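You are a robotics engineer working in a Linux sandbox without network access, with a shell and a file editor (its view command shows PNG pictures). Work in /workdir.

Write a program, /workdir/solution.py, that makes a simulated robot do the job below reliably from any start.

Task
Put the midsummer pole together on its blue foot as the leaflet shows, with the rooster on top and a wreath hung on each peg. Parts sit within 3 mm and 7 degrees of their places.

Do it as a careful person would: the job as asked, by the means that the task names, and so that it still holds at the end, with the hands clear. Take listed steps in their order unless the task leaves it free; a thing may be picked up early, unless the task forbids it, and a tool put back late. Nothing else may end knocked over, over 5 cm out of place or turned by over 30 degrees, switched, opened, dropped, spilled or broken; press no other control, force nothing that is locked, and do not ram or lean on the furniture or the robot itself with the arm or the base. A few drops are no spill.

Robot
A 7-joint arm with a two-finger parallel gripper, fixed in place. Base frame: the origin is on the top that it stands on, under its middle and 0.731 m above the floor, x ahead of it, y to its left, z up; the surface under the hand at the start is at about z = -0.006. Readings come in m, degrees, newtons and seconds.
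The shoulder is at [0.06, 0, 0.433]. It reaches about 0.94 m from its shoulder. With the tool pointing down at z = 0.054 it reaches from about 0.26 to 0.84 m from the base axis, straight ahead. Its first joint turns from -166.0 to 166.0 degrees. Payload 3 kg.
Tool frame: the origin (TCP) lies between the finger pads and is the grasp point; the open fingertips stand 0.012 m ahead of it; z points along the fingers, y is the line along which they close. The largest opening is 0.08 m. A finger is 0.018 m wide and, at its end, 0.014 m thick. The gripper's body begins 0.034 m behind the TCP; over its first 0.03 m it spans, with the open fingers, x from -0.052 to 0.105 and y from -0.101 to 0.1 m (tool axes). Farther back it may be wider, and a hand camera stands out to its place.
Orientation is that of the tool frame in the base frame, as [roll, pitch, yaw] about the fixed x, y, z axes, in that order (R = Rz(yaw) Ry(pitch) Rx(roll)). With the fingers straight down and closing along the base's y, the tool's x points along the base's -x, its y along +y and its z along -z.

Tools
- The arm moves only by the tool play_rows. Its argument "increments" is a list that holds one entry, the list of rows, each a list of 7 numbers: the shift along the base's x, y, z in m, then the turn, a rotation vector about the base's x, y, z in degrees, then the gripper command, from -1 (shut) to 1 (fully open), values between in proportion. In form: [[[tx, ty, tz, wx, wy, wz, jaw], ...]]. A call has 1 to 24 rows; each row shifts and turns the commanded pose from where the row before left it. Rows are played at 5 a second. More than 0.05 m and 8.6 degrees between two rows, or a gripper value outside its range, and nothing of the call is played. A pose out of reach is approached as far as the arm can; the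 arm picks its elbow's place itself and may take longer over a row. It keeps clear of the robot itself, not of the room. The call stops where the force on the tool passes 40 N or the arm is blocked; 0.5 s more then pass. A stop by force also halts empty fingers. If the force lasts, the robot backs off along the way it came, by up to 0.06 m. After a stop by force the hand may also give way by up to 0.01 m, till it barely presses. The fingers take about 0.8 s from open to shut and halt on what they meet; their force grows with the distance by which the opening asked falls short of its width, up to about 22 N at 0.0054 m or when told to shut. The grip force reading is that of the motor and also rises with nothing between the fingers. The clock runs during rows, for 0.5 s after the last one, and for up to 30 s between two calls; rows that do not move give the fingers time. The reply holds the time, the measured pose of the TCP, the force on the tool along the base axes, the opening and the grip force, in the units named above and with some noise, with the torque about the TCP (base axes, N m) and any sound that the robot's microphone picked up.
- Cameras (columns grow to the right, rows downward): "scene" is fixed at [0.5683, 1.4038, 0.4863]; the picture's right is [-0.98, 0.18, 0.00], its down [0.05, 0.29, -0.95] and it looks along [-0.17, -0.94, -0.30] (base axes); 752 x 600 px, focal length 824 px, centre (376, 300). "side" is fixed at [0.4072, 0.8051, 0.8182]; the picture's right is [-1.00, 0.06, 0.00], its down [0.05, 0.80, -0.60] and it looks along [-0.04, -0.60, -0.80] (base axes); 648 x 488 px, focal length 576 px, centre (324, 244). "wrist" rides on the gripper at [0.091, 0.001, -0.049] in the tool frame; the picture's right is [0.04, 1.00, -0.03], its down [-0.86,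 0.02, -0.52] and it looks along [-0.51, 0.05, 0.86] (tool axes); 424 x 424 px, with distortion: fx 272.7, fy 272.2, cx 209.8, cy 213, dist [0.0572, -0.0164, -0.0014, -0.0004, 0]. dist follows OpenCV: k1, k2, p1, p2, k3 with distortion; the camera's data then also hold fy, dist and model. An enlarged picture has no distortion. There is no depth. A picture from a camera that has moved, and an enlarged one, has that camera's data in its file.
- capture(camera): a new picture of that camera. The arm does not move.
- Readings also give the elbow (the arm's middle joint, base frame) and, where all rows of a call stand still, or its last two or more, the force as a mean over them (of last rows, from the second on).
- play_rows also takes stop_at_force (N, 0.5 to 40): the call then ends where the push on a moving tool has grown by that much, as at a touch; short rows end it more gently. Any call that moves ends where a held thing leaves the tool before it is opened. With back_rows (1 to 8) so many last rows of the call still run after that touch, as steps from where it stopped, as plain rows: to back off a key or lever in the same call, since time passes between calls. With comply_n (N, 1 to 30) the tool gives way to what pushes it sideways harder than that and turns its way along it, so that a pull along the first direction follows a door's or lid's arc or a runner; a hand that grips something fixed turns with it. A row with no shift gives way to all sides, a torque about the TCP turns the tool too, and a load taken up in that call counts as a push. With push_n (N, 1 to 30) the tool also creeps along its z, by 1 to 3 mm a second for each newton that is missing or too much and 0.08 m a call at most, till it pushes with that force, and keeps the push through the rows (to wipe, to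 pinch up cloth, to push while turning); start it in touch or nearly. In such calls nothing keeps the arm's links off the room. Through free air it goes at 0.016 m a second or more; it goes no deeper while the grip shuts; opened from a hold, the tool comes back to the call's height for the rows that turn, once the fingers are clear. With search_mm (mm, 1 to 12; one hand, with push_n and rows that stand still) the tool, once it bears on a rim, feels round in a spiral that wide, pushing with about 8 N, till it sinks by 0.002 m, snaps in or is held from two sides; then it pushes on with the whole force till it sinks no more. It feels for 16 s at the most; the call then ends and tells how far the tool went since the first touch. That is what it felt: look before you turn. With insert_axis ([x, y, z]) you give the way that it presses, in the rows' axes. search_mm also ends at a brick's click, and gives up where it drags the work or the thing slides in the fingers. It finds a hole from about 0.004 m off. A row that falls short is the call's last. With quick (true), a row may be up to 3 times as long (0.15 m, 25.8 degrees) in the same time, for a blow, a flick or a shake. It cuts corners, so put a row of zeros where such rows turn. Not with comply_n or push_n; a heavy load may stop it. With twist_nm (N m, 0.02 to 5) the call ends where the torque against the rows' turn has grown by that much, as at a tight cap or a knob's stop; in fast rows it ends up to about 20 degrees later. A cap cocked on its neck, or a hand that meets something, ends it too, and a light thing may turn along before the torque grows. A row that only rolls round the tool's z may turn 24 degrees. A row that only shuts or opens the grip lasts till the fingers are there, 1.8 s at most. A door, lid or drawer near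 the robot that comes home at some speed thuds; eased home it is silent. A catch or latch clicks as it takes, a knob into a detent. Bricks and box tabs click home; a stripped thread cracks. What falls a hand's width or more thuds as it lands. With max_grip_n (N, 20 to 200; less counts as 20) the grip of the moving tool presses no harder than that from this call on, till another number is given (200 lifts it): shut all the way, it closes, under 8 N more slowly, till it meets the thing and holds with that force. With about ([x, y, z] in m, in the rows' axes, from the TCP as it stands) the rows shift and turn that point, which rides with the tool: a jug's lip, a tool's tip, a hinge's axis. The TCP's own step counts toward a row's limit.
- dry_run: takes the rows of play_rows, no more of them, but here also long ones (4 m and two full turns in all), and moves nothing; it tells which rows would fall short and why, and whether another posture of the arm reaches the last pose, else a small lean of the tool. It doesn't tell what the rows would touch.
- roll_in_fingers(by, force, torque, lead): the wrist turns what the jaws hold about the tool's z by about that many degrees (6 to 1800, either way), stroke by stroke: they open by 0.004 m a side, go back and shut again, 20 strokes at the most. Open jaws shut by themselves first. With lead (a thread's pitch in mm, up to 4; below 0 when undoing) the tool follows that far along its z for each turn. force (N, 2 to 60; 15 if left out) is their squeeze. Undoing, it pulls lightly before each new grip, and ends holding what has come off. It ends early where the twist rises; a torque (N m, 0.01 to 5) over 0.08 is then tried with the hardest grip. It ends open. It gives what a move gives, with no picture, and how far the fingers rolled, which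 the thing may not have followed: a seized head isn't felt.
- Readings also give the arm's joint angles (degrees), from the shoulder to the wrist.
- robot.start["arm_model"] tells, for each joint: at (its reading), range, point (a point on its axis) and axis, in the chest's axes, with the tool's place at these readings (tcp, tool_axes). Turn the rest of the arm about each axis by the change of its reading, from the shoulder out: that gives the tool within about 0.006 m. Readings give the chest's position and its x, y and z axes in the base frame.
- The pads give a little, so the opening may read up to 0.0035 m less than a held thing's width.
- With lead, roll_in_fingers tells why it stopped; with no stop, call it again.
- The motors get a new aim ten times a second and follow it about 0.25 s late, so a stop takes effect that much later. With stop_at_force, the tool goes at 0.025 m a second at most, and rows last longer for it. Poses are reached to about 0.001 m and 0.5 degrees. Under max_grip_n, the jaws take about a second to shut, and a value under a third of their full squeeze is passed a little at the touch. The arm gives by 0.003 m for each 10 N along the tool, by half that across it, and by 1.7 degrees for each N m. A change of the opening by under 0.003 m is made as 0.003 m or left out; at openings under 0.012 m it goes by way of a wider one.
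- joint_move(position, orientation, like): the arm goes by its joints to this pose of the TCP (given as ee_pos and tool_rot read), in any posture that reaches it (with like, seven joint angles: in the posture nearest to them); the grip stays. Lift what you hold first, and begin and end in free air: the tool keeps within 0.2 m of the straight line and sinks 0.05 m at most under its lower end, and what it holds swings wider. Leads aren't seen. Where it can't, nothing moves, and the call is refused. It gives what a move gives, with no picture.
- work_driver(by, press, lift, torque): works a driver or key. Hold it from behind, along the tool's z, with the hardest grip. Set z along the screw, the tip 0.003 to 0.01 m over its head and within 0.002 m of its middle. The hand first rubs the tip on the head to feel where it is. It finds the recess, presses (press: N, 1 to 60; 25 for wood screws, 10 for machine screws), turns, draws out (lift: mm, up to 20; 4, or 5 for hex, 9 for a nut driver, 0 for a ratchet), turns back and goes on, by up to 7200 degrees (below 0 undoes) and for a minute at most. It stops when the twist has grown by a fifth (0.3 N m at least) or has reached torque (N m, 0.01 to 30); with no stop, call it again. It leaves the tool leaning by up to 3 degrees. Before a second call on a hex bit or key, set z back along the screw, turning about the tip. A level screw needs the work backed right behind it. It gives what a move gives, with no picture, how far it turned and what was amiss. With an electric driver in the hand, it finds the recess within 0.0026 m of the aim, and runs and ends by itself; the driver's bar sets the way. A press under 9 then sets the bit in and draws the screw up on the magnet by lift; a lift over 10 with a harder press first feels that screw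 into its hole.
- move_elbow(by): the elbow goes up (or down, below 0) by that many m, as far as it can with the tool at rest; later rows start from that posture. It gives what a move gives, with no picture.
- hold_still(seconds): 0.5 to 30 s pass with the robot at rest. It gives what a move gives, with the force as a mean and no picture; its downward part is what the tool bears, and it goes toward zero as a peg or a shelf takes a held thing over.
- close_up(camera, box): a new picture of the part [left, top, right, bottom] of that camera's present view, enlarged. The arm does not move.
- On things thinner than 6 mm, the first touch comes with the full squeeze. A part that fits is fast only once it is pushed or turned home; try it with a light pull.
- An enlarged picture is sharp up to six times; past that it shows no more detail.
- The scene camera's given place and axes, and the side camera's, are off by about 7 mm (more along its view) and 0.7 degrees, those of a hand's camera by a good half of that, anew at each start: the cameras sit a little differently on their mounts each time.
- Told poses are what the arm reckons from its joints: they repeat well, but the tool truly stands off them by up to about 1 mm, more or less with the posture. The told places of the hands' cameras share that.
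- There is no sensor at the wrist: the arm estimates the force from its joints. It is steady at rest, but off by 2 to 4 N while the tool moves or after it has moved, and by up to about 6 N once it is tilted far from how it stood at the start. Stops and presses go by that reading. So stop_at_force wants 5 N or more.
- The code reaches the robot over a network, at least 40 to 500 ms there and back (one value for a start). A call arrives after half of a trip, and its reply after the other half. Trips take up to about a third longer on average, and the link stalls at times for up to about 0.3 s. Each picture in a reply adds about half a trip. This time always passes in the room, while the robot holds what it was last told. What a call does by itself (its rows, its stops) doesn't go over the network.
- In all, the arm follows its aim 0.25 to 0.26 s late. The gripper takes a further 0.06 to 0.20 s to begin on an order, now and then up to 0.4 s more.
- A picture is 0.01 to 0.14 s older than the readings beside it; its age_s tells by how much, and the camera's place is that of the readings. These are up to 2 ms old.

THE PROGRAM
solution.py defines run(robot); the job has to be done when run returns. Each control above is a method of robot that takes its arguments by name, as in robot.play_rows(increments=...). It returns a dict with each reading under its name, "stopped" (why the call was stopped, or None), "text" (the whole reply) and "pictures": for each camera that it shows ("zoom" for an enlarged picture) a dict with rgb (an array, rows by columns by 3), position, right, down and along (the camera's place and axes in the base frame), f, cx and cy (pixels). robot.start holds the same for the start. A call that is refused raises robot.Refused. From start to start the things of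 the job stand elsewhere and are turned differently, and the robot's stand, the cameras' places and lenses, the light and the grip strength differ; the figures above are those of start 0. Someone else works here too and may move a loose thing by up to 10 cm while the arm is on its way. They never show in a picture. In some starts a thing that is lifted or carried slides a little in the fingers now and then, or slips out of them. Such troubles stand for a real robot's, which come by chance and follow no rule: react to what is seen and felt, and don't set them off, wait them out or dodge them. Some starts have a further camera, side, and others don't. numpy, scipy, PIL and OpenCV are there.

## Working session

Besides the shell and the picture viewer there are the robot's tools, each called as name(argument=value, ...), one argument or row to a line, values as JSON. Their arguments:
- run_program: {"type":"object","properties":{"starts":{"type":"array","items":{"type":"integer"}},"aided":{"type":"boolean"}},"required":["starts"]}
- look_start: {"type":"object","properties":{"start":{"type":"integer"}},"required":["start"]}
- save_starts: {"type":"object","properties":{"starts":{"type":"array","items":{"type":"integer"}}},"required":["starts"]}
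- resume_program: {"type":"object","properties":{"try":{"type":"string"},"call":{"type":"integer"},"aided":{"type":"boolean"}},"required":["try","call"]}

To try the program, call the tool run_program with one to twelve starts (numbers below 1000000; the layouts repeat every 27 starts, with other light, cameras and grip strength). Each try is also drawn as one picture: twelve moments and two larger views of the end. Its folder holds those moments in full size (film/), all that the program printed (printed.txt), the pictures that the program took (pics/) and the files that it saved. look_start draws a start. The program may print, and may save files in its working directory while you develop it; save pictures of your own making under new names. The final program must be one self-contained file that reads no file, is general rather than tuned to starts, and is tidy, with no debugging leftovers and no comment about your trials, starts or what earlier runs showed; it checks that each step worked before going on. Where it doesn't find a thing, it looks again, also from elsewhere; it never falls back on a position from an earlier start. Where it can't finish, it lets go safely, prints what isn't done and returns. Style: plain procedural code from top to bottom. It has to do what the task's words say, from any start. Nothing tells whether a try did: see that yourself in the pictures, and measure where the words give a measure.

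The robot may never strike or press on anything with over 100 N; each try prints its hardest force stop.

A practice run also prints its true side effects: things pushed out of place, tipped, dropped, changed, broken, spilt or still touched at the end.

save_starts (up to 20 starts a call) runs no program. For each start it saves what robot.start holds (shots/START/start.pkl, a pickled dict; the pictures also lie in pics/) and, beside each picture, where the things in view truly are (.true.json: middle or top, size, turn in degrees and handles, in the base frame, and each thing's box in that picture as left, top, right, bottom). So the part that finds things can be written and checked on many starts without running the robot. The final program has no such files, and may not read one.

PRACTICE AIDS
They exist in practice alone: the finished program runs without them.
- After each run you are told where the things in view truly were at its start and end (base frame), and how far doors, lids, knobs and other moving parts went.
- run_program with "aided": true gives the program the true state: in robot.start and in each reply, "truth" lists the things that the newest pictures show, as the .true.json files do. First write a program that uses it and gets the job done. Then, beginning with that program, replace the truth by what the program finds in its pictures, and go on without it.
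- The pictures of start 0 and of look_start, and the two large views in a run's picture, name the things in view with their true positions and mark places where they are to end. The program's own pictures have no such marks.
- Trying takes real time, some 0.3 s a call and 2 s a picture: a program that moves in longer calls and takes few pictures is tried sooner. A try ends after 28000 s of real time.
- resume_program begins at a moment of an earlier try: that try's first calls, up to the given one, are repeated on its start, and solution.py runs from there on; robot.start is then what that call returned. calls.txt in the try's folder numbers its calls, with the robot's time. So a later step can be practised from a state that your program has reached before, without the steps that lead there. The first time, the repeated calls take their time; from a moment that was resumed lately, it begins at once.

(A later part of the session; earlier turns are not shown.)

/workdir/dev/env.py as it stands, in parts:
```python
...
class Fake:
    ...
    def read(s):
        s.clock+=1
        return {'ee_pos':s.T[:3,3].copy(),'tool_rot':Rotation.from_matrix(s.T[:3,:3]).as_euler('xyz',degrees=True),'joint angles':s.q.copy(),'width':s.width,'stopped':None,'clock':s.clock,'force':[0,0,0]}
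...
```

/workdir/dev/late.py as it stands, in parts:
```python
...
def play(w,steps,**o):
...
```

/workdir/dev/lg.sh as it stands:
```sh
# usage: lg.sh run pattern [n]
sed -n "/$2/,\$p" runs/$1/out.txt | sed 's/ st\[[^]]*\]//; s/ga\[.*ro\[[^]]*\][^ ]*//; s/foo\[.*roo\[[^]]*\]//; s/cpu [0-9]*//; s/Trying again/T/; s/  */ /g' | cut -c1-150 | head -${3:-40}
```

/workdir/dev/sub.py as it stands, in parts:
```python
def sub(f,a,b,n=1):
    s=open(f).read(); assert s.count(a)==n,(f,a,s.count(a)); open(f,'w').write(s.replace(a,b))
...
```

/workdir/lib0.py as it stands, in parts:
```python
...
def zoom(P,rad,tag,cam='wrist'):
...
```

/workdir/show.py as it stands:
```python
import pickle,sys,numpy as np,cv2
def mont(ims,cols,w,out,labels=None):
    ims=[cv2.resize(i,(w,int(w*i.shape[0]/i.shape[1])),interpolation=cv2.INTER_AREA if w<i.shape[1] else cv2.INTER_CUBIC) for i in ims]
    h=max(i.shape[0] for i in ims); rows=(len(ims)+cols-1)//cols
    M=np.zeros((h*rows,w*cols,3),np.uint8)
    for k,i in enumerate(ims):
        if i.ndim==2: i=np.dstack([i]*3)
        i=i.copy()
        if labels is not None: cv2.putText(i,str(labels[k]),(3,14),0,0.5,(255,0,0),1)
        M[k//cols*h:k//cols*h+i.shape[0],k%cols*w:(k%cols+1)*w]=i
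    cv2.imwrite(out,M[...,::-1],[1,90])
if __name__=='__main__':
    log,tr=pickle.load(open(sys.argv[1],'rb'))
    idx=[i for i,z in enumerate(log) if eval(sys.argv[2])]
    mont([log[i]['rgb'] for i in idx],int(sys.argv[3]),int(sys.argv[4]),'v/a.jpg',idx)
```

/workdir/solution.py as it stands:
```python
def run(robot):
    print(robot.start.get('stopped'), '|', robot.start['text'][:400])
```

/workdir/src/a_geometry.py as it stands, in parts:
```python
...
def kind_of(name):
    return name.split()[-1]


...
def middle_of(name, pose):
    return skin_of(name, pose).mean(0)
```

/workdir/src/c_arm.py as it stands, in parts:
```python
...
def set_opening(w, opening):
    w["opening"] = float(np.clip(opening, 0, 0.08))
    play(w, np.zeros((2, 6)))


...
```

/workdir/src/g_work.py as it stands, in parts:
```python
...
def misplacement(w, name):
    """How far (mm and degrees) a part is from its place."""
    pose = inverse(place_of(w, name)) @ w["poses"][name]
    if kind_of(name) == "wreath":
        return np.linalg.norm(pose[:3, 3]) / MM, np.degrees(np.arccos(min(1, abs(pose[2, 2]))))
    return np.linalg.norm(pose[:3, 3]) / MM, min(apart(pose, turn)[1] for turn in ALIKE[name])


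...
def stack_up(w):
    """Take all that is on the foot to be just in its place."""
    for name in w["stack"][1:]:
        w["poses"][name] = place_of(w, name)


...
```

resume_program(
  try="038_start2750",
  call=503,
)

```text
start 2750: the program ran to its end; ended at 801 s after 0 calls; force stops 1, the hardest at 64 N; side effects: none; picture: runs/042_start2750/film.png
truly, at the start (base frame, m): pole foot middle [0.378, -0.231, 0.019], turned -99.0 degrees; leafy pole middle [0.326, -0.099, 0.08], turned -48.0 degrees; spoked garland middle [0.294, 0.01, 0.006], turned 125.0 degrees; leafy crossbar middle [0.205, -0.131, 0.006], turned 152.0 degrees; pole spire middle [0.323, -0.151, 0.03], turned -93.0 degrees; gilt rooster middle [0.506, -0.355, 0.02], turned -171.0 degrees; flower wreath middle [0.461, -0.378, 0.025], turned 131.0 degrees; flower wreath middle [0.488, -0.472, 0.025], turned 148.0 degrees; midsummer pole board middle [0.38, -0.24, 0.006], turned -48.0 degrees
truly, at the end (base frame, m): pole foot middle [0.378, -0.231, 0.019], turned -99.0 degrees; leafy pole middle [0.378, -0.232, 0.092], turned 171.0 degrees; spoked garland middle [0.378, -0.232, 0.093], turned 81.0 degrees; leafy crossbar middle [0.376, -0.243, 0.148], turned -9.0 degrees; pole spire middle [0.378, -0.232, 0.187], turned 81.0 degrees; gilt rooster middle [0.378, -0.232, 0.227], turned -10.0 degrees; flower wreath middle [0.312, -0.242, 0.133], turned -9.0 degrees; flower wreath middle [0.439, -0.262, 0.133], turned 172.0 degrees; midsummer pole board middle [0.38, -0.24, 0.006], turned -48.0 degrees; midsummer pole leaflet middle [0.691, -0.081, 0.125], turned -47.0 degrees
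truly, parts that move: disc player play key slides from 0 (shut) to 2 (open) mm: -0 at the start, -0 to -0 on the way, -0 at the end
None | 4.57 times; it has an f, cx and cy of its own
```

```bash
cd /workdir; ls runs/042*; head -3 runs/042*/calls.txt; wc -l runs/042*/calls.txt; ls -la runs/038_start2750
```

```text
calls.txt
film
film.png
pics
printed.txt
solution.py
1 1.1 s play_rows
2 1.4 s close_up
3 3.5 s joint_move
503 runs/042_start2750/calls.txt
total 1604
drwxr-xr-x   4 agent agent    4096 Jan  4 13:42 .
drwxr-xr-x 151 agent agent    4096 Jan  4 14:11 ..
-rw-r--r--   1 agent agent   10951 Jan  1  1970 calls.txt
drwxr-xr-x   2 agent agent    4096 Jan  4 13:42 film
-rw-r--r--   1 agent agent 1503266 Jan  1  1970 film.png
drwxr-xr-x   2 agent agent   12288 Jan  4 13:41 pics
-rw-r--r--   1 agent agent      36 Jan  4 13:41 printed.txt
-rw-r--r--   1 agent agent   93805 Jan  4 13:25 solution.py
```

```bash
cd /workdir; sed -n 343,353p runs/038_start2750/calls.txt
```

```text
343 555.8 s play_rows
344 558.8 s play_rows
345 559.1 s close_up
346 560.6 s play_rows
347 561.8 s play_rows
348 565.4 s play_rows
349 566.8 s joint_move
350 568.7 s joint_move
351 570.5 s joint_move
352 572.4 s joint_move
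353 572.7 s close_up
```

resume_program(
  try="038_start2750",
  call=349,
)

```text
start 2750: the program ran to its end; ended at 567 s after 0 calls; force stops 1, the hardest at 64 N; side effects: wj pole rooster is still touched; picture: runs/043_start2750/film.png
truly, at the start (base frame, m): pole foot middle [0.378, -0.231, 0.019], turned -99.0 degrees; leafy pole middle [0.326, -0.099, 0.08], turned -48.0 degrees; spoked garland middle [0.294, 0.01, 0.006], turned 125.0 degrees; leafy crossbar middle [0.205, -0.131, 0.006], turned 152.0 degrees; pole spire middle [0.323, -0.151, 0.03], turned -93.0 degrees; gilt rooster middle [0.506, -0.355, 0.02], turned -171.0 degrees; flower wreath middle [0.461, -0.378, 0.025], turned 131.0 degrees; flower wreath middle [0.488, -0.472, 0.025], turned 148.0 degrees; midsummer pole board middle [0.38, -0.24, 0.006], turned -48.0 degrees
truly, at the end (base frame, m): pole foot middle [0.378, -0.231, 0.019], turned -99.0 degrees; leafy pole middle [0.378, -0.232, 0.092], turned 171.0 degrees; spoked garland middle [0.378, -0.232, 0.093], turned 81.0 degrees; leafy crossbar middle [0.376, -0.243, 0.148], turned -9.0 degrees; pole spire middle [0.378, -0.232, 0.187], turned 80.0 degrees; gilt rooster middle [0.506, -0.355, 0.133], turned -171.0 degrees; flower wreath middle [0.461, -0.378, 0.025], turned 131.0 degrees; flower wreath middle [0.488, -0.472, 0.025], turned 148.0 degrees; midsummer pole board middle [0.38, -0.24, 0.006], turned -48.0 degrees; midsummer pole leaflet middle [0.691, -0.081, 0.125], turned -47.0 degrees; in tray middle [0.761, -0.532, 0.015], turned -48.0 degrees
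truly, parts that move: disc player play key slides from 0 (shut) to 2 (open) mm: -0 at the start, -0 to -0 on the way, -0 at the end
None | clock: 566.8
ee_pos: [0.5033, -0.3557, 0.1396]
tool_rot: [-179.9, -14.9, 9.1]
force: [0.0, -0.7, 0.3]
torque: [0.13, 0.04, 0.0]
width: 0.012
finger_force: 44.6
joint angles: [-36.6, 31.7, -0.5, 125.1, 41.2, 16.8, 94.9]
elbow: [0.2491, -0.141, 0.659]
chest position: [-0.0, -0.0001, 0.4331]
chest axes: [[1.0, 0.0, 0.0], [0.0, 1.0, 0.0], [0.0, 0.0, 1.0]]
stops so far: 1, the hardest at 64 N
```

resume_program(
  try="038_start2750",
  call=347,
)

```text
start 2750: the program ran to its end; ended at 562 s after 0 calls; force stops 1, the hardest at 64 N; side effects: wj pole rooster is still touched; picture: runs/044_start2750/film.png
truly, at the start (base frame, m): pole foot middle [0.378, -0.231, 0.019], turned -99.0 degrees; leafy pole middle [0.326, -0.099, 0.08], turned -48.0 degrees; spoked garland middle [0.294, 0.01, 0.006], turned 125.0 degrees; leafy crossbar middle [0.205, -0.131, 0.006], turned 152.0 degrees; pole spire middle [0.323, -0.151, 0.03], turned -93.0 degrees; gilt rooster middle [0.506, -0.355, 0.02], turned -171.0 degrees; flower wreath middle [0.461, -0.378, 0.025], turned 131.0 degrees; flower wreath middle [0.488, -0.472, 0.025], turned 148.0 degrees; midsummer pole board middle [0.38, -0.24, 0.006], turned -48.0 degrees
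truly, at the end (base frame, m): pole foot middle [0.378, -0.231, 0.019], turned -99.0 degrees; leafy pole middle [0.378, -0.232, 0.092], turned 171.0 degrees; spoked garland middle [0.378, -0.232, 0.093], turned 81.0 degrees; leafy crossbar middle [0.376, -0.243, 0.148], turned -9.0 degrees; pole spire middle [0.378, -0.232, 0.187], turned 80.0 degrees; gilt rooster middle [0.506, -0.355, 0.02], turned -171.0 degrees; flower wreath middle [0.461, -0.378, 0.025], turned 131.0 degrees; flower wreath middle [0.488, -0.472, 0.025], turned 148.0 degrees; midsummer pole board middle [0.38, -0.24, 0.006], turned -48.0 degrees; in tray middle [0.761, -0.532, 0.015], turned -48.0 degrees; midsummer pole leaflet middle [0.691, -0.081, 0.125], turned -47.0 degrees
truly, parts that move: disc player play key slides from 0 (shut) to 2 (open) mm: -0 at the start, -0 to -0 on the way, -0 at the end
stopped in row 1: the force on the tool passed its limit at 64 N (the readings are from after the stop); the commanded pose is now the measured one | clock: 561.8
ee_pos: [0.5039, -0.3555, 0.0296]
tool_rot: [179.9, -14.9, 9.1]
force: [-1.2, 0.9, 5.6]
mean force: [-0.84, 1.89, 6.88]
torque: [0.01, 0.08, 0.11]
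width: 0.012
finger_force: 44.9
joint angles: [-39.7, 48.9, 4.5, 115.2, 53.0, 9.0, 81.9]
elbow: [0.2892, -0.1818, 0.5791]
joints allow a turn about the tool's z of: [50.0, -360.0]
chest position: [-0.0, -0.0001, 0.4331]
chest axes: [[1.0, 0
```

```bash
cd /workdir && cp dev/closing.py solution.py
```

```text
(no output)
```

resume_program(
  try="038_start2750",
  call=346,
)

```text
start 2750: the program ran to its end; ended at 661 s after 73 calls; force stops 2, the hardest at 64 N; side effects: none; picture: runs/045_start2750/film.png
truly, at the start (base frame, m): pole foot middle [0.378, -0.231, 0.019], turned -99.0 degrees; leafy pole middle [0.326, -0.099, 0.08], turned -48.0 degrees; spoked garland middle [0.294, 0.01, 0.006], turned 125.0 degrees; leafy crossbar middle [0.205, -0.131, 0.006], turned 152.0 degrees; pole spire middle [0.323, -0.151, 0.03], turned -93.0 degrees; gilt rooster middle [0.506, -0.355, 0.02], turned -171.0 degrees; flower wreath middle [0.461, -0.378, 0.025], turned 131.0 degrees; flower wreath middle [0.488, -0.472, 0.025], turned 148.0 degrees; midsummer pole board middle [0.38, -0.24, 0.006], turned -48.0 degrees
truly, at the end (base frame, m): pole foot middle [0.378, -0.231, 0.019], turned -99.0 degrees; leafy pole middle [0.378, -0.232, 0.092], turned 171.0 degrees; spoked garland middle [0.378, -0.232, 0.093], turned 81.0 degrees; leafy crossbar middle [0.376, -0.243, 0.148], turned -9.0 degrees; pole spire middle [0.378, -0.232, 0.187], turned 80.0 degrees; gilt rooster middle [0.508, -0.354, 0.02], turned -171.0 degrees; flower wreath middle [0.461, -0.378, 0.025], turned 131.0 degrees; flower wreath middle [0.488, -0.472, 0.025], turned 148.0 degrees; midsummer pole board middle [0.38, -0.24, 0.006], turned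 -48.0 degrees; in tray middle [0.761, -0.532, 0.015], turned -48.0 degrees; midsummer pole leaflet middle [0.691, -0.081, 0.125], turned -47.0 degrees
truly, parts that move: disc player play key slides from 0 (shut) to 2 (open) mm: -0 at the start, -0 to -0 on the way, -0 at the end
start [0.5039, -0.3554, 0.0274] [179.9, -14.9, 9.1] 0.0258
as now 1.2s w 0.012 ff 45.0 F [-1.2, 0.9, 5.6] stopped in row 1: the force on the tool passed its limit at 64 N (the readi
0 plain 1.5s w 0.012 ff 45.3 F [0.8, 0.1, -0.2] 
0   to 16 1.4s w 0.016 ff 0.0 F [1.2, 0.0, 0.3] 
0   then shut 1.4s w 0.012 ff 45.0 F [0.8, 0.1, 1.0] 
0 steps 2.2s w 0.012 ff 44.7 F [1.2, -0.7, -0.6] 
0 max20 2.0s w 0.012 ff 18.0 F [1.7, -1.3, -0.1] 
0 max40 1.6s w 0.012 ff 36.6 F [0.9, -1.5, -0.2] 
0.001 plain 1.4s w 0.012 ff 45.0 F [0.8, -0.9, 0.4] 
0.001   to 16 1.5s w 0.016 ff 0.0 F [0.3, -1.0, 0.7] 
0.001   then shut 1.4s w 0.012 ff 45.1 F [0.3, -1.0, 0.7] 
0.001 steps 1.8s w 0.012 ff 44.5 F [0.0, 0.4, 3.7] stopped in row 5: the force on the tool passed its limit at 40 N (the readi
0.001 max20 2.2s w 0.012 ff 18.1 F [0.2, -0.2, 0.4] 
0.001 max40 1.8s w 0.012 ff 36.7 F [-0.4, -0.2, 0.4] 
-0.001 plain 1.6s w 0.012 ff 45.3 F [0.0, 0.0, 0.1] 
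-0.001   to 16 1.4s w 0.016 ff 0.0 F [-0.3, 0.2, 0.3] 
-0.001   then shut 1.4s w 0.012 ff 44.7 F [-0.4, 0.3, 0.2] 
-0.001 steps 2.1s w 0.012 ff 44.9 F [0.0, 0.2, 0.2] 
-0.001 max20 2.3s w 0.012 ff 17.7 F [1.2, -1.0, -0.6] 
-0.001 max40 1.8s w 0.012 ff 36.2 F [1.2, -0.5, -0.2]
```

```bash
cd /workdir && cat > solution.py <<'E'
import numpy as np,re
from scipy.spatial.transform import Rotation
def run(robot):
    r=robot.start; w0=r['width']
    R0=Rotation.from_euler('xyz',r['tool_rot'],degrees=True)
    home=np.array(r['ee_pos']); y=R0.as_matrix()[:,1]
    J=lambda o:o/0.04-1
    last=[r]; res={}
    def P(rows,tag=None,**k):
        r=last[0]=robot.play_rows(increments=[[list(map(float,x)) for x in rows]],**k)
        if tag:
            g=re.search(r'limit at (\d+)',r['stopped'] or '')
            res.setdefault(tag,[]).append('!'+g.group(1) if g else '%.0f'%np.linalg.norm(r['force']))
            res[tag+' ff']=['%.0f'%r['finger_force']]
        return r
    Z=lambda o:[0,0,0,0,0,0,J(o)]
    def reset(off,yaw):
        P([Z(w0)])
        R=Rotation.from_euler('xyz',last[0]['tool_rot'],degrees=True)
        t=(Rotation.from_euler('z',yaw,degrees=True)*R0*R.inv()).as_rotvec(degrees=True)
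        P([[*(home+y*off-np.array(last[0]['ee_pos'])),*t,J(w0)],Z(w0)])
    def soft():
        P([Z(0)]*2,'max20',max_grip_n=20); P([Z(0)]*2,'then full',max_grip_n=200)
    soft()
    rng=np.random.default_rng(1)
    for k in range(60):
        reset(rng.uniform(-0.0015,0.0015),rng.normal(0,1.5))
        if k%2: soft()
        else: P([Z(0)]*2,'plain')
    reset(0,0)
    for k,v in res.items(): print(k,' '.join(v))
E
cp solution.py dev/closing.py
```

```text
(no output)
```

resume_program(
  try="038_start2750",
  call=346,
)

```text
start 2750: the program ran to its end; ended at 873 s after 214 calls; force stops 0; side effects: none; picture: runs/046_start2750/film.png
truly, at the start (base frame, m): pole foot middle [0.378, -0.231, 0.019], turned -99.0 degrees; leafy pole middle [0.326, -0.099, 0.08], turned -48.0 degrees; spoked garland middle [0.294, 0.01, 0.006], turned 125.0 degrees; leafy crossbar middle [0.205, -0.131, 0.006], turned 152.0 degrees; pole spire middle [0.323, -0.151, 0.03], turned -93.0 degrees; gilt rooster middle [0.506, -0.355, 0.02], turned -171.0 degrees; flower wreath middle [0.461, -0.378, 0.025], turned 131.0 degrees; flower wreath middle [0.488, -0.472, 0.025], turned 148.0 degrees; midsummer pole board middle [0.38, -0.24, 0.006], turned -48.0 degrees
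truly, at the end (base frame, m): pole foot middle [0.378, -0.231, 0.019], turned -99.0 degrees; leafy pole middle [0.378, -0.232, 0.092], turned 171.0 degrees; spoked garland middle [0.378, -0.232, 0.093], turned 81.0 degrees; leafy crossbar middle [0.376, -0.243, 0.148], turned -9.0 degrees; pole spire middle [0.378, -0.232, 0.187], turned 80.0 degrees; gilt rooster middle [0.513, -0.353, 0.02], turned -170.0 degrees; flower wreath middle [0.461, -0.378, 0.025], turned 131.0 degrees; flower wreath middle [0.488, -0.472, 0.025], turned 148.0 degrees; midsummer pole board middle [0.38, -0.24, 0.006], turned -48.0 degrees; in tray middle [0.761, -0.532, 0.015], turned -48.0 degrees; midsummer pole leaflet middle [0.691, -0.081, 0.125], turned -47.0 degrees
max20 2 3 2 1 2 2 2 2 1 2 1 0 1 0 2 1 1 1 2 2 2 2 3 2 2 2 2 2 0 2 1
max20 ff 18
then full 2 2 2 1 2 2 2 2 1 2 1 0 1 1 1 1 1 1 2 2 2 2 3 2 2 2 2 2 0 1 1
then full ff 45
plain 1 1 1 1 2 2 2 2 2 2 1 1 1 1 1 2 1 2 2 2 2 3 2 2 4 2 2 1 0 1
plain ff 45
```

```bash
cd /workdir && python3 - <<'E'
s=open('dev/closing.py').read()
s=s.replace("""g=re.search(r'limit at (\\d+)',r['stopped'] or '')""","""g=re.search(r'([\\d.]+) N',r['stopped'] or '')
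            if g and 'seen' not in res: res['seen']=[r['stopped']]""")
s=s.replace("""P([Z(0)]*2,'max20',max_grip_n=20); P([Z(0)]*2,'then full',max_grip_n=200)""","""P(M*8,'max20',max_grip_n=20,stop_at_force=8); P(M*3,'then full',max_grip_n=200,stop_at_force=8)""")
s=s.replace("""P([Z(0)]*2,'plain')""","""P(M*6,'plain',stop_at_force=8)""")
s=s.replace("    def soft():","    M=[[0,0,0.00001,0,0,0,-1]]\n    def soft():")
s=s.replace("reset(rng.uniform(-0.0015,0.0015),rng.normal(0,1.5))","reset(rng.uniform(-0.0015,0.0015),rng.normal(0,0.7))").replace("range(60)","range(80)")
open('solution.py','w').write(s)
E
```

```text
(no output)
```

resume_program(
  try="038_start2750",
  call=346,
)

```text
start 2750: the program ran to its end; ended at 1050 s after 284 calls; force stops 0; side effects: none; picture: runs/047_start2750/film.png
truly, at the start (base frame, m): pole foot middle [0.378, -0.231, 0.019], turned -99.0 degrees; leafy pole middle [0.326, -0.099, 0.08], turned -48.0 degrees; spoked garland middle [0.294, 0.01, 0.006], turned 125.0 degrees; leafy crossbar middle [0.205, -0.131, 0.006], turned 152.0 degrees; pole spire middle [0.323, -0.151, 0.03], turned -93.0 degrees; gilt rooster middle [0.506, -0.355, 0.02], turned -171.0 degrees; flower wreath middle [0.461, -0.378, 0.025], turned 131.0 degrees; flower wreath middle [0.488, -0.472, 0.025], turned 148.0 degrees; midsummer pole board middle [0.38, -0.24, 0.006], turned -48.0 degrees
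truly, at the end (base frame, m): pole foot middle [0.378, -0.231, 0.019], turned -99.0 degrees; leafy pole middle [0.378, -0.232, 0.092], turned 171.0 degrees; spoked garland middle [0.378, -0.232, 0.093], turned 81.0 degrees; leafy crossbar middle [0.376, -0.243, 0.148], turned -9.0 degrees; pole spire middle [0.378, -0.232, 0.187], turned 80.0 degrees; gilt rooster middle [0.514, -0.355, 0.02], turned -171.0 degrees; flower wreath middle [0.461, -0.378, 0.025], turned 131.0 degrees; flower wreath middle [0.488, -0.472, 0.025], turned 148.0 degrees; midsummer pole board middle [0.38, -0.24, 0.006], turned -48.0 degrees; in tray middle [0.761, -0.532, 0.015], turned -48.0 degrees; midsummer pole leaflet middle [0.691, -0.081, 0.125], turned -47.0 degrees
max20 2 1 1 1 1 1 1 1 2 1 2 2 2 1 1 2 3 3 3 3 2 2 2 2 2 2 1 2 1 1 2 1 1 1 2 1 2 1 1 1 1
max20 ff 18
then full 2 1 1 1 1 0 0 1 2 1 2 2 2 1 1 2 3 3 3 3 2 1 2 2 2 2 1 2 1 1 2 1 1 1 2 1 2 1 1 1 1
then full ff 45
plain 2 1 1 1 1 0 1 1 1 2 2 2 1 1 2 2 3 3 3 1 1 2 2 2 2 1 1 2 1 2 1 1 2 1 1 0 1 1 1 1
plain ff 45
```

```bash
cd /workdir && grep -B1 " 484.2 s" runs/039_start2742/calls.txt; cat > solution.py <<'E'
def run(robot):
    for n in (20,200):
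        r=robot.play_rows(increments=[[[0,0,0,0,0,0,-1]]*2],max_grip_n=n); print(n,r['clock'],r['width'],r['finger_force'],r['force'],r['stopped'])
E
python3 - <<'E'
from PIL import Image
import glob
M=Image.new('RGB',(424*4,424*2+500))
for j,s in enumerate((2748,2742)):
    for i,f in enumerate(sorted(glob.glob(f'runs/038_start{s}/pics/*zoom.png'))[-4:]):
        M.paste(Image.open(f).resize((424,424)),(424*i,424*j))
im=Image.open('runs/038_start2748/film.png').crop((900,660,1020,830)).resize((353,500),Image.LANCZOS); M.paste(im,(0,848))
M.save('v/end2748.png')
E
```

```text
303 482.9 s play_rows
304 484.2 s play_rows
```

View /workdir/v/end2748.png

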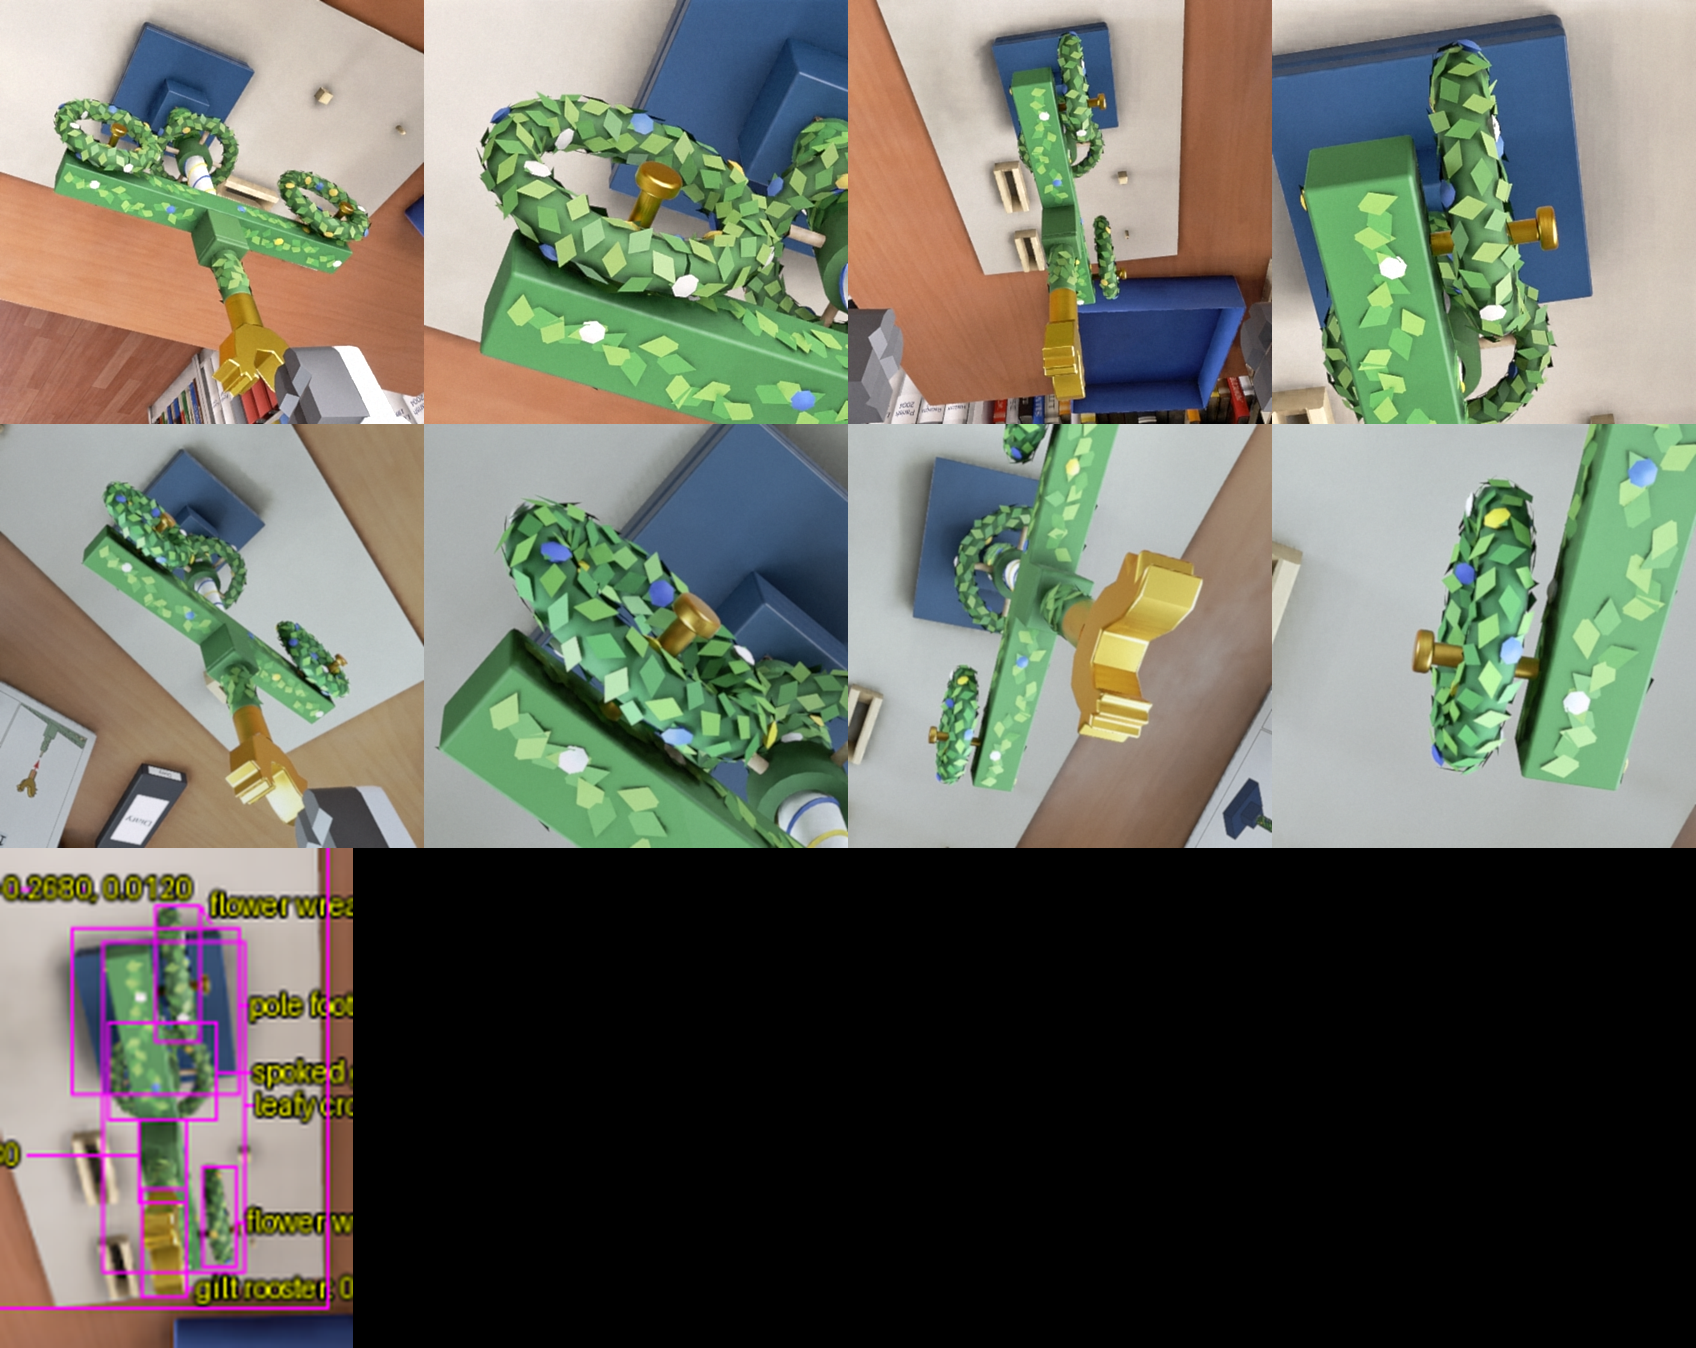

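resume_program(
  try="039_start2742",
  call=303,
)

```text
start 2742: the program ran to its end; ended at 486 s after 2 calls; force stops 0; side effects: wj pole spire is still touched; picture: runs/048_start2742/film.png
truly, at the start (base frame, m): pole foot middle [0.426, -0.259, 0.026], turned -39.0 degrees; leafy pole middle [0.377, -0.105, 0.088], turned 129.0 degrees; spoked garland middle [0.292, -0.073, 0.013], turned 111.0 degrees; leafy crossbar middle [0.247, -0.144, 0.014], turned 135.0 degrees; pole spire middle [0.552, -0.425, 0.038], turned 68.0 degrees; gilt rooster middle [0.527, -0.302, 0.027], turned -150.0 degrees; flower wreath middle [0.49, -0.373, 0.032], turned 140.0 degrees; flower wreath middle [0.523, -0.482, 0.032], turned 115.0 degrees; midsummer pole board middle [0.423, -0.248, 0.013], turned -51.0 degrees
truly, at the end (base frame, m): pole foot middle [0.426, -0.259, 0.026], turned -39.0 degrees; leafy pole middle [0.426, -0.26, 0.1], turned 51.0 degrees; spoked garland middle [0.426, -0.26, 0.1], turned -38.0 degrees; leafy crossbar middle [0.433, -0.251, 0.156], turned 141.0 degrees; pole spire middle [0.551, -0.426, 0.038], turned 64.0 degrees; gilt rooster middle [0.527, -0.302, 0.027], turned -150.0 degrees; flower wreath middle [0.49, -0.373, 0.032], turned 140.0 degrees; flower wreath middle [0.523, -0.482, 0.032], turned 115.0 degrees; midsummer pole board middle [0.423, -0.248, 0.013], turned -51.0 degrees; in tray middle [0.786, -0.548, 0.023], turned -51.0 degrees; midsummer pole leaflet middle [0.723, -0.086, 0.133], turned -40.0 degrees
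truly, parts that move: disc player lid turns from 0 (shut) to 75 (open) degrees: -0 at the start, -0 to -0 on the way, -0 at the end
20 484.7 0.0119 21.3 [-0.4, -0.7, 0.2] None
200 486.0 0.0119 21.0 [-0.5, -0.6, 0.3] None
```

```bash
cd /workdir && cp -r src src_old38 && cat dev/sub.py && grep -n "set_opening(w, 0)" src/*.py; bash dev/lg.sh 039_start2750 "locate first" 70
```

```text
def sub(f,a,b,n=1):
    s=open(f).read(); assert s.count(a)==n,(f,a,s.count(a)); open(f,'w').write(s.replace(a,b))
A,B,C,L,E,P,G=['src/'+f+'.py' for f in 'a_geometry b_vision c_arm d_look e_survey f_plan g_work'.split()]; H='dev/hooks.py'
src/g_work.py:124:    set_opening(w, 0)
src/g_work.py:519:        set_opening(w, 0)
[614] locate first wreath [ 460.59 -378.17 26.28] [0.81 0.72] up -0.00 low 0.3 
[614] plan 7.3 h354 t0 h217 t-30 [-28.1 9.5 -0. ] 
[638] picked, width 8.4 [ 460.71 -378.02 76.24]
[658] e61 grip [ 2.9 0.1 -0.9] [ 0.8 1.2 -0.2] 31 [0.67 0.63] [0.77 0.78] at [ -1.9 -37.7 4.9]
[658] e63 grip [ 0.4 -0.1 -0.1] [-0.1 0.4 0.2] 31 [0.66 0.63] [0.78 0.8 ] at [ -2. -37.6 4.9]
[672] e65 grip [ 0.3 0.2 -0.7] [ 0.3 -1.3 -0.3] 31 [0.66 0.69] [0.77 0.84] at [ -0.1 -23.3 5.6]
[706] e66 inspect first wreath err [ 308.57 -242.02 129.64] fi[0.78 0.77]3.4/0
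[718] locate second wreath [ 488.14 -471.94 26.49] [0.75 0.77] up -0.01 low 0.6 
[718] plan 4.9 h15 t-4 h24 t-41 [-27.35 15.22 0. ] 
[741] picked, width 8.4 [ 487.97 -472.94 75.53]
[744] e72 grip [ 0.4 -0.6 0. ] [ 0.2 -0.4 1. ] 1 [0. 0.8] [0.77 0.7 ] at [ -0.6 -36.2 7. ]
[751] e74 grip [ 0.3 0.1 -0.2] [-0.2 0.5 -0.1] 1 [0. 0.84] [0.78 0.7 ] at [ 1.1 -21.8 7.5]
[756] e76 grip [-0.1 0.1 0. ] [-0.1 0.1 -0.1] 1 [0. 0.84] [0.79 0.7 ] at [ 0.2 -23. 6.2]
[784] e77 inspect second wreath err [ 438.43 -263.69 134.27] fi[0.72 0.79]2.8/0 se[0.7 0.78]3.1/2
[784] regrip h203 t60 [ 19.09 -13.63 0. ] 
[807] e79 grip [ 0.9 0.1 -0.5] [-0.3 0.8 -0.1] 1 [0. 0.74] [0.8 0.83] at [ 1.6 -2.9 2.1]
[833] e80 inspect spire err [ 373.1 -230.28 179.93] fi[0.68 0.72]1.4/1
T: the second wreath did not sit well.
[847] e82 grip [0. 0. 0.] [ 0.2 -0.2 0.3] 1 [0. 0.78] [0.76 0.74] at [ -1.3 -39.5 6.5]
[853] e84 grip [ 0. -0.1 0.1] [ 0.1 0. -0.1] 1 [0. 0.78] [0.79 0.8 ] at [ -0.2 -22.6 5.9]
[883] e85 inspect second wreath err [ 438.66 -258.41 134.73] fi[0. 0.79]2.9/0 se[0.77 0.77]1.3/0
[897] e86 inspect first wreath err [ 312.12 -243.85 133.42] fi[0.75 0.81]3.1/2 se[0.75 0. ]1.4/2
[897] regrip h219 t-29 [-29.09 -5.82 0. ] 
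[926] e88 grip [ 1.9 0.3 -1. ] [ 0.4 -0.7 -0.6] 1 [0.71 0.74] [0.84 0.79] at [-1.7 0.8 3.8]
[951] e89 inspect spire err [ 379.3 -231.48 179.37] se[0.79 0.72]1.3/1
T: the first wreath did not sit well.
[969] e91 grip [ 1.4 -0.1 -0.5] [ 0.5 -0.2 0. ] 31 [0.68 0.67] [0.78 0.77] at [ -0.4 -37.5 5.1]
[978] e93 grip [-1.1 -0.1 0.7] [0.3 1.2 0. ] 1 [0.69 0.72] [0.79 0.79] at [ 1. -23.6 7.2]
[983] e95 grip [ 1.1 0.2 -0.9] [-0.2 -1. -0.1] 31 [0.7 0.75] [0.79 0.83] at [ -0.4 -22.2 5.9]
[1016] e96 inspect first wreath err [ 312.53 -243.09 134. ] se[0.77 0.73]0.6/1 fi[0.77 0.76]2.2/1
The midsummer pole is put together.
```

```bash
cd /workdir && cat dev/sub.py - > /tmp/e.py <<'E'
sub(C,'''def set_opening(w, opening):
    w["opening"] = float(np.clip(opening, 0, 0.08))
    play(w, np.zeros((2, 6)))
''','''def set_opening(w, opening, **options):
    w["opening"] = float(np.clip(opening, 0, 0.08))
    play(w, np.zeros((2, 6)), **options)


def shut(w):
    """Shut the fingers softly, so that they don't strike the part, and then squeeze."""
    for force in (20, 200):
        set_opening(w, 0, max_grip_n=force)
''')
sub(G,'set_opening(w, 0)\n','shut(w)\n',2)
sub(G,'''def sits_well(w, name):
    """Whether a part is within the tolerance: well within it, unless it has been put on anew twice."""
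    if ("first wreath" in w["stack"]) != ("second wreath" in w["stack"]):  # the pole leans till both hang
        return np.all(misplacement(w, name) < np.array([4, 6]))
    return np.all(misplacement(w, name) < np.array([2.5, 5] if w["tries"].count(name) < 2 else [3, 7]))
''','''def off_plumb(w, name):
    """How far (mm) a part is from where it would be if all under it were just in place."""
    exact = {**w, "poses": dict(w["poses"])}
    stack_up(exact)
    return np.linalg.norm(middle_of(name, w["poses"][name]) - middle_of(name, exact["poses"][name])) / MM


def sits_well(w, name):
    """Whether a part is within the tolerance: well within it, unless it has been put on anew twice."""
    distance, angle = misplacement(w, name)
    if ("first wreath" in w["stack"]) != ("second wreath" in w["stack"]):  # the pole leans till both hang
        return distance < 4 and angle < 6
    if w["tries"].count(name) >= 2:
        return distance < 3 and angle < 7
    adds_up = kind_of(name) == "wreath" and off_plumb(w, name) > 2.6
    return distance < (1.5 if adds_up else 2.5) and angle < 5
''')
sub(G,'''    plumb = w["poses"]["foot"] @ SEATS["pole"][1] @ SEATS["spire"][1] @ SEATS["rooster"][1]
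    lean = np.linalg.norm(middle_of("rooster", w["poses"]["rooster"]) - middle_of("rooster", plumb)) / MM
    faults = {"crossbar": misplacement(w, "crossbar")[1] / 2, "pole": lean / 2.2}
''','''    faults = {"crossbar": misplacement(w, "crossbar")[1] / 2, "pole": off_plumb(w, "rooster") / 2.2}
''')
sub(H,"""('%.1f/%.0f'%misplacement(w,m) if m!='foot' else '')""","""('%.1f/%.0f'%misplacement(w,m)+'/p%.1f'%off_plumb(w,m) if m!='foot' else '')""")
E
python3 /tmp/e.py && cat src/*.py dev/hooks.py > solution.py && cat dev/env.py && python3 - <<'E'
exec(''.join(open(f'/workdir/src/{f}.py').read() for f in 'a_geometry b_vision c_arm d_look e_survey f_plan g_work'.split()))
print(SKIN['wreath'].mean(0)*1000, SKIN['rooster'].mean(0)*1000)
E
```

```text
import glob
for f in sorted(glob.glob('/workdir/src/*.py')): exec(compile(open(f).read(),f,'exec'))
import pickle,time,sys
from show import mont
np.set_printoptions(precision=2,suppress=True,linewidth=200)
def draw(view,kind,pose,im=None,k=2,col=(255,0,0)):
    s=outline(view,kind,pose,view.get('others',[]))
    if im is None: im=cv2.resize(view['rgb'],None,fx=k,fy=k,interpolation=cv2.INTER_CUBIC)
    for p in pixels(view,carry(pose,s[:,:3])): cv2.circle(im,tuple((((p+0.5)*k-0.5)*16).astype(int)),24,col,-1,cv2.LINE_AA,4)
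    return im
import json,os
NAMES={'pole foot':'foot','leafy pole':'pole','spoked garland':'garland','leafy crossbar':'crossbar','pole spire':'spire','gilt rooster':'rooster','flower wreath':'wreath'}
def truepose(t):
    k=NAMES[t['name']]; c=np.array(t['centre'])
    T=frame(c)@about('z',t['yaw'])
    if k=='wreath': return T@about('x',90)
    return T@at(*dict(foot=(0,0,-20),pole=(0,0,-81.5),garland=(0,0,-7),crossbar=(0,11,-7.5),spire=(0,0,-31.5),rooster=(0.7,0,-21))[k])
def trueposes(things):
    out={};ws=0
    for t in things:
        if t['name'] in NAMES:
            n=NAMES[t['name']]
            if n=='wreath': n=['first','second'][ws]+' wreath'; ws+=1
            out[n]=truepose(t)
    return out
def shot(s):
    st=pickle.load(open(f'shots/{s}/start.pkl','rb'))
    best={}
    for c in ('scene','side'):
        p=trueposes(json.load(open(f'shots/{s}/pics/000_{c}.true.json'))['things'])
        if len(p)>len(best): best=p
    return st,best
class Fake:
    class Refused(Exception): pass
    def __init__(s,st): s.start=st; s.T=pose_read(st); s.q=np.array(st['joint angles'],float); s.width=0.08; s.clock=0; s.n=0
    def read(s):
        s.clock+=1
        return {'ee_pos':s.T[:3,3].copy(),'tool_rot':Rotation.from_matrix(s.T[:3,:3]).as_euler('xyz',degrees=True),'joint angles':s.q.copy(),'width':s.width,'stopped':None,'clock':s.clock,'force':[0,0,0]}
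    def joint_move(s,position,orientation,like):
        s.T=pose_read({'ee_pos':position,'tool_rot':orientation}); s.q=np.array(like); s.n+=1; return s.read()
def fake_world(s,poses=None):
    st,tr=shot(s); r=Fake(st); tr=poses or tr
    w=dict(robot=r,reading=st,opening=0.08,held=None,grip=None,clutter=np.zeros((0,3)),poses=tr,ground=tr['foot'][2,3],mount=inverse(pose_read(st))@told_pose(st['pictures']['wrist']),fixes={c:np.eye(4) for c in st['pictures']})
    w.update({'leaflet':np.zeros((0,3)),'tray':np.zeros((0,3)),'touched':np.zeros((0,3)),'stack':['foot'],'failed grips':[],'fittings':np.zeros((0,3)),'chance':np.random.default_rng(0)})
    P=np.array([p[:2,3] for p in tr.values()]); m=P.mean(0); u=np.linalg.svd(P-m)[2][0]; q=(P-m)@u; w['strip']=(m+u*q.min(),m+u*q.max())
    return w
def put(w,T):
    r=w['robot']; r.T=T; r.q=posture(w,T); w['reading']=r.read()
def load(d):
    log,ev=pickle.load(open(glob.glob('runs/'+d+'/log.pkl')[0],'rb'))
    for v in log: v['rgb']=cv2.imdecode(v['rgb'],1)
    for e in ev:
        for k in ('leaflet','touched'): e[1].setdefault(k,np.zeros((0,3)))
        e[1].setdefault('decoys',[]); e[1].setdefault('tray',e[1].get('clutter'))
    return log,ev
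def overlay(w,v):
    im=None
    for n in w['poses']:
        P=v['tool']@w['grip'] if n==w['held'] else w['poses'][n]
        im=draw(with_others(w,v,n),kind_of(n),eye(w,v)@P,im,col=(255,0,0) if n in w.get('stack',w.get('mounted')) else (255,0,255))
    return im
[ 0.0975823  -0.11625139 -0.10159736] [-0.88216528 -0.06578906 24.09941248]
```

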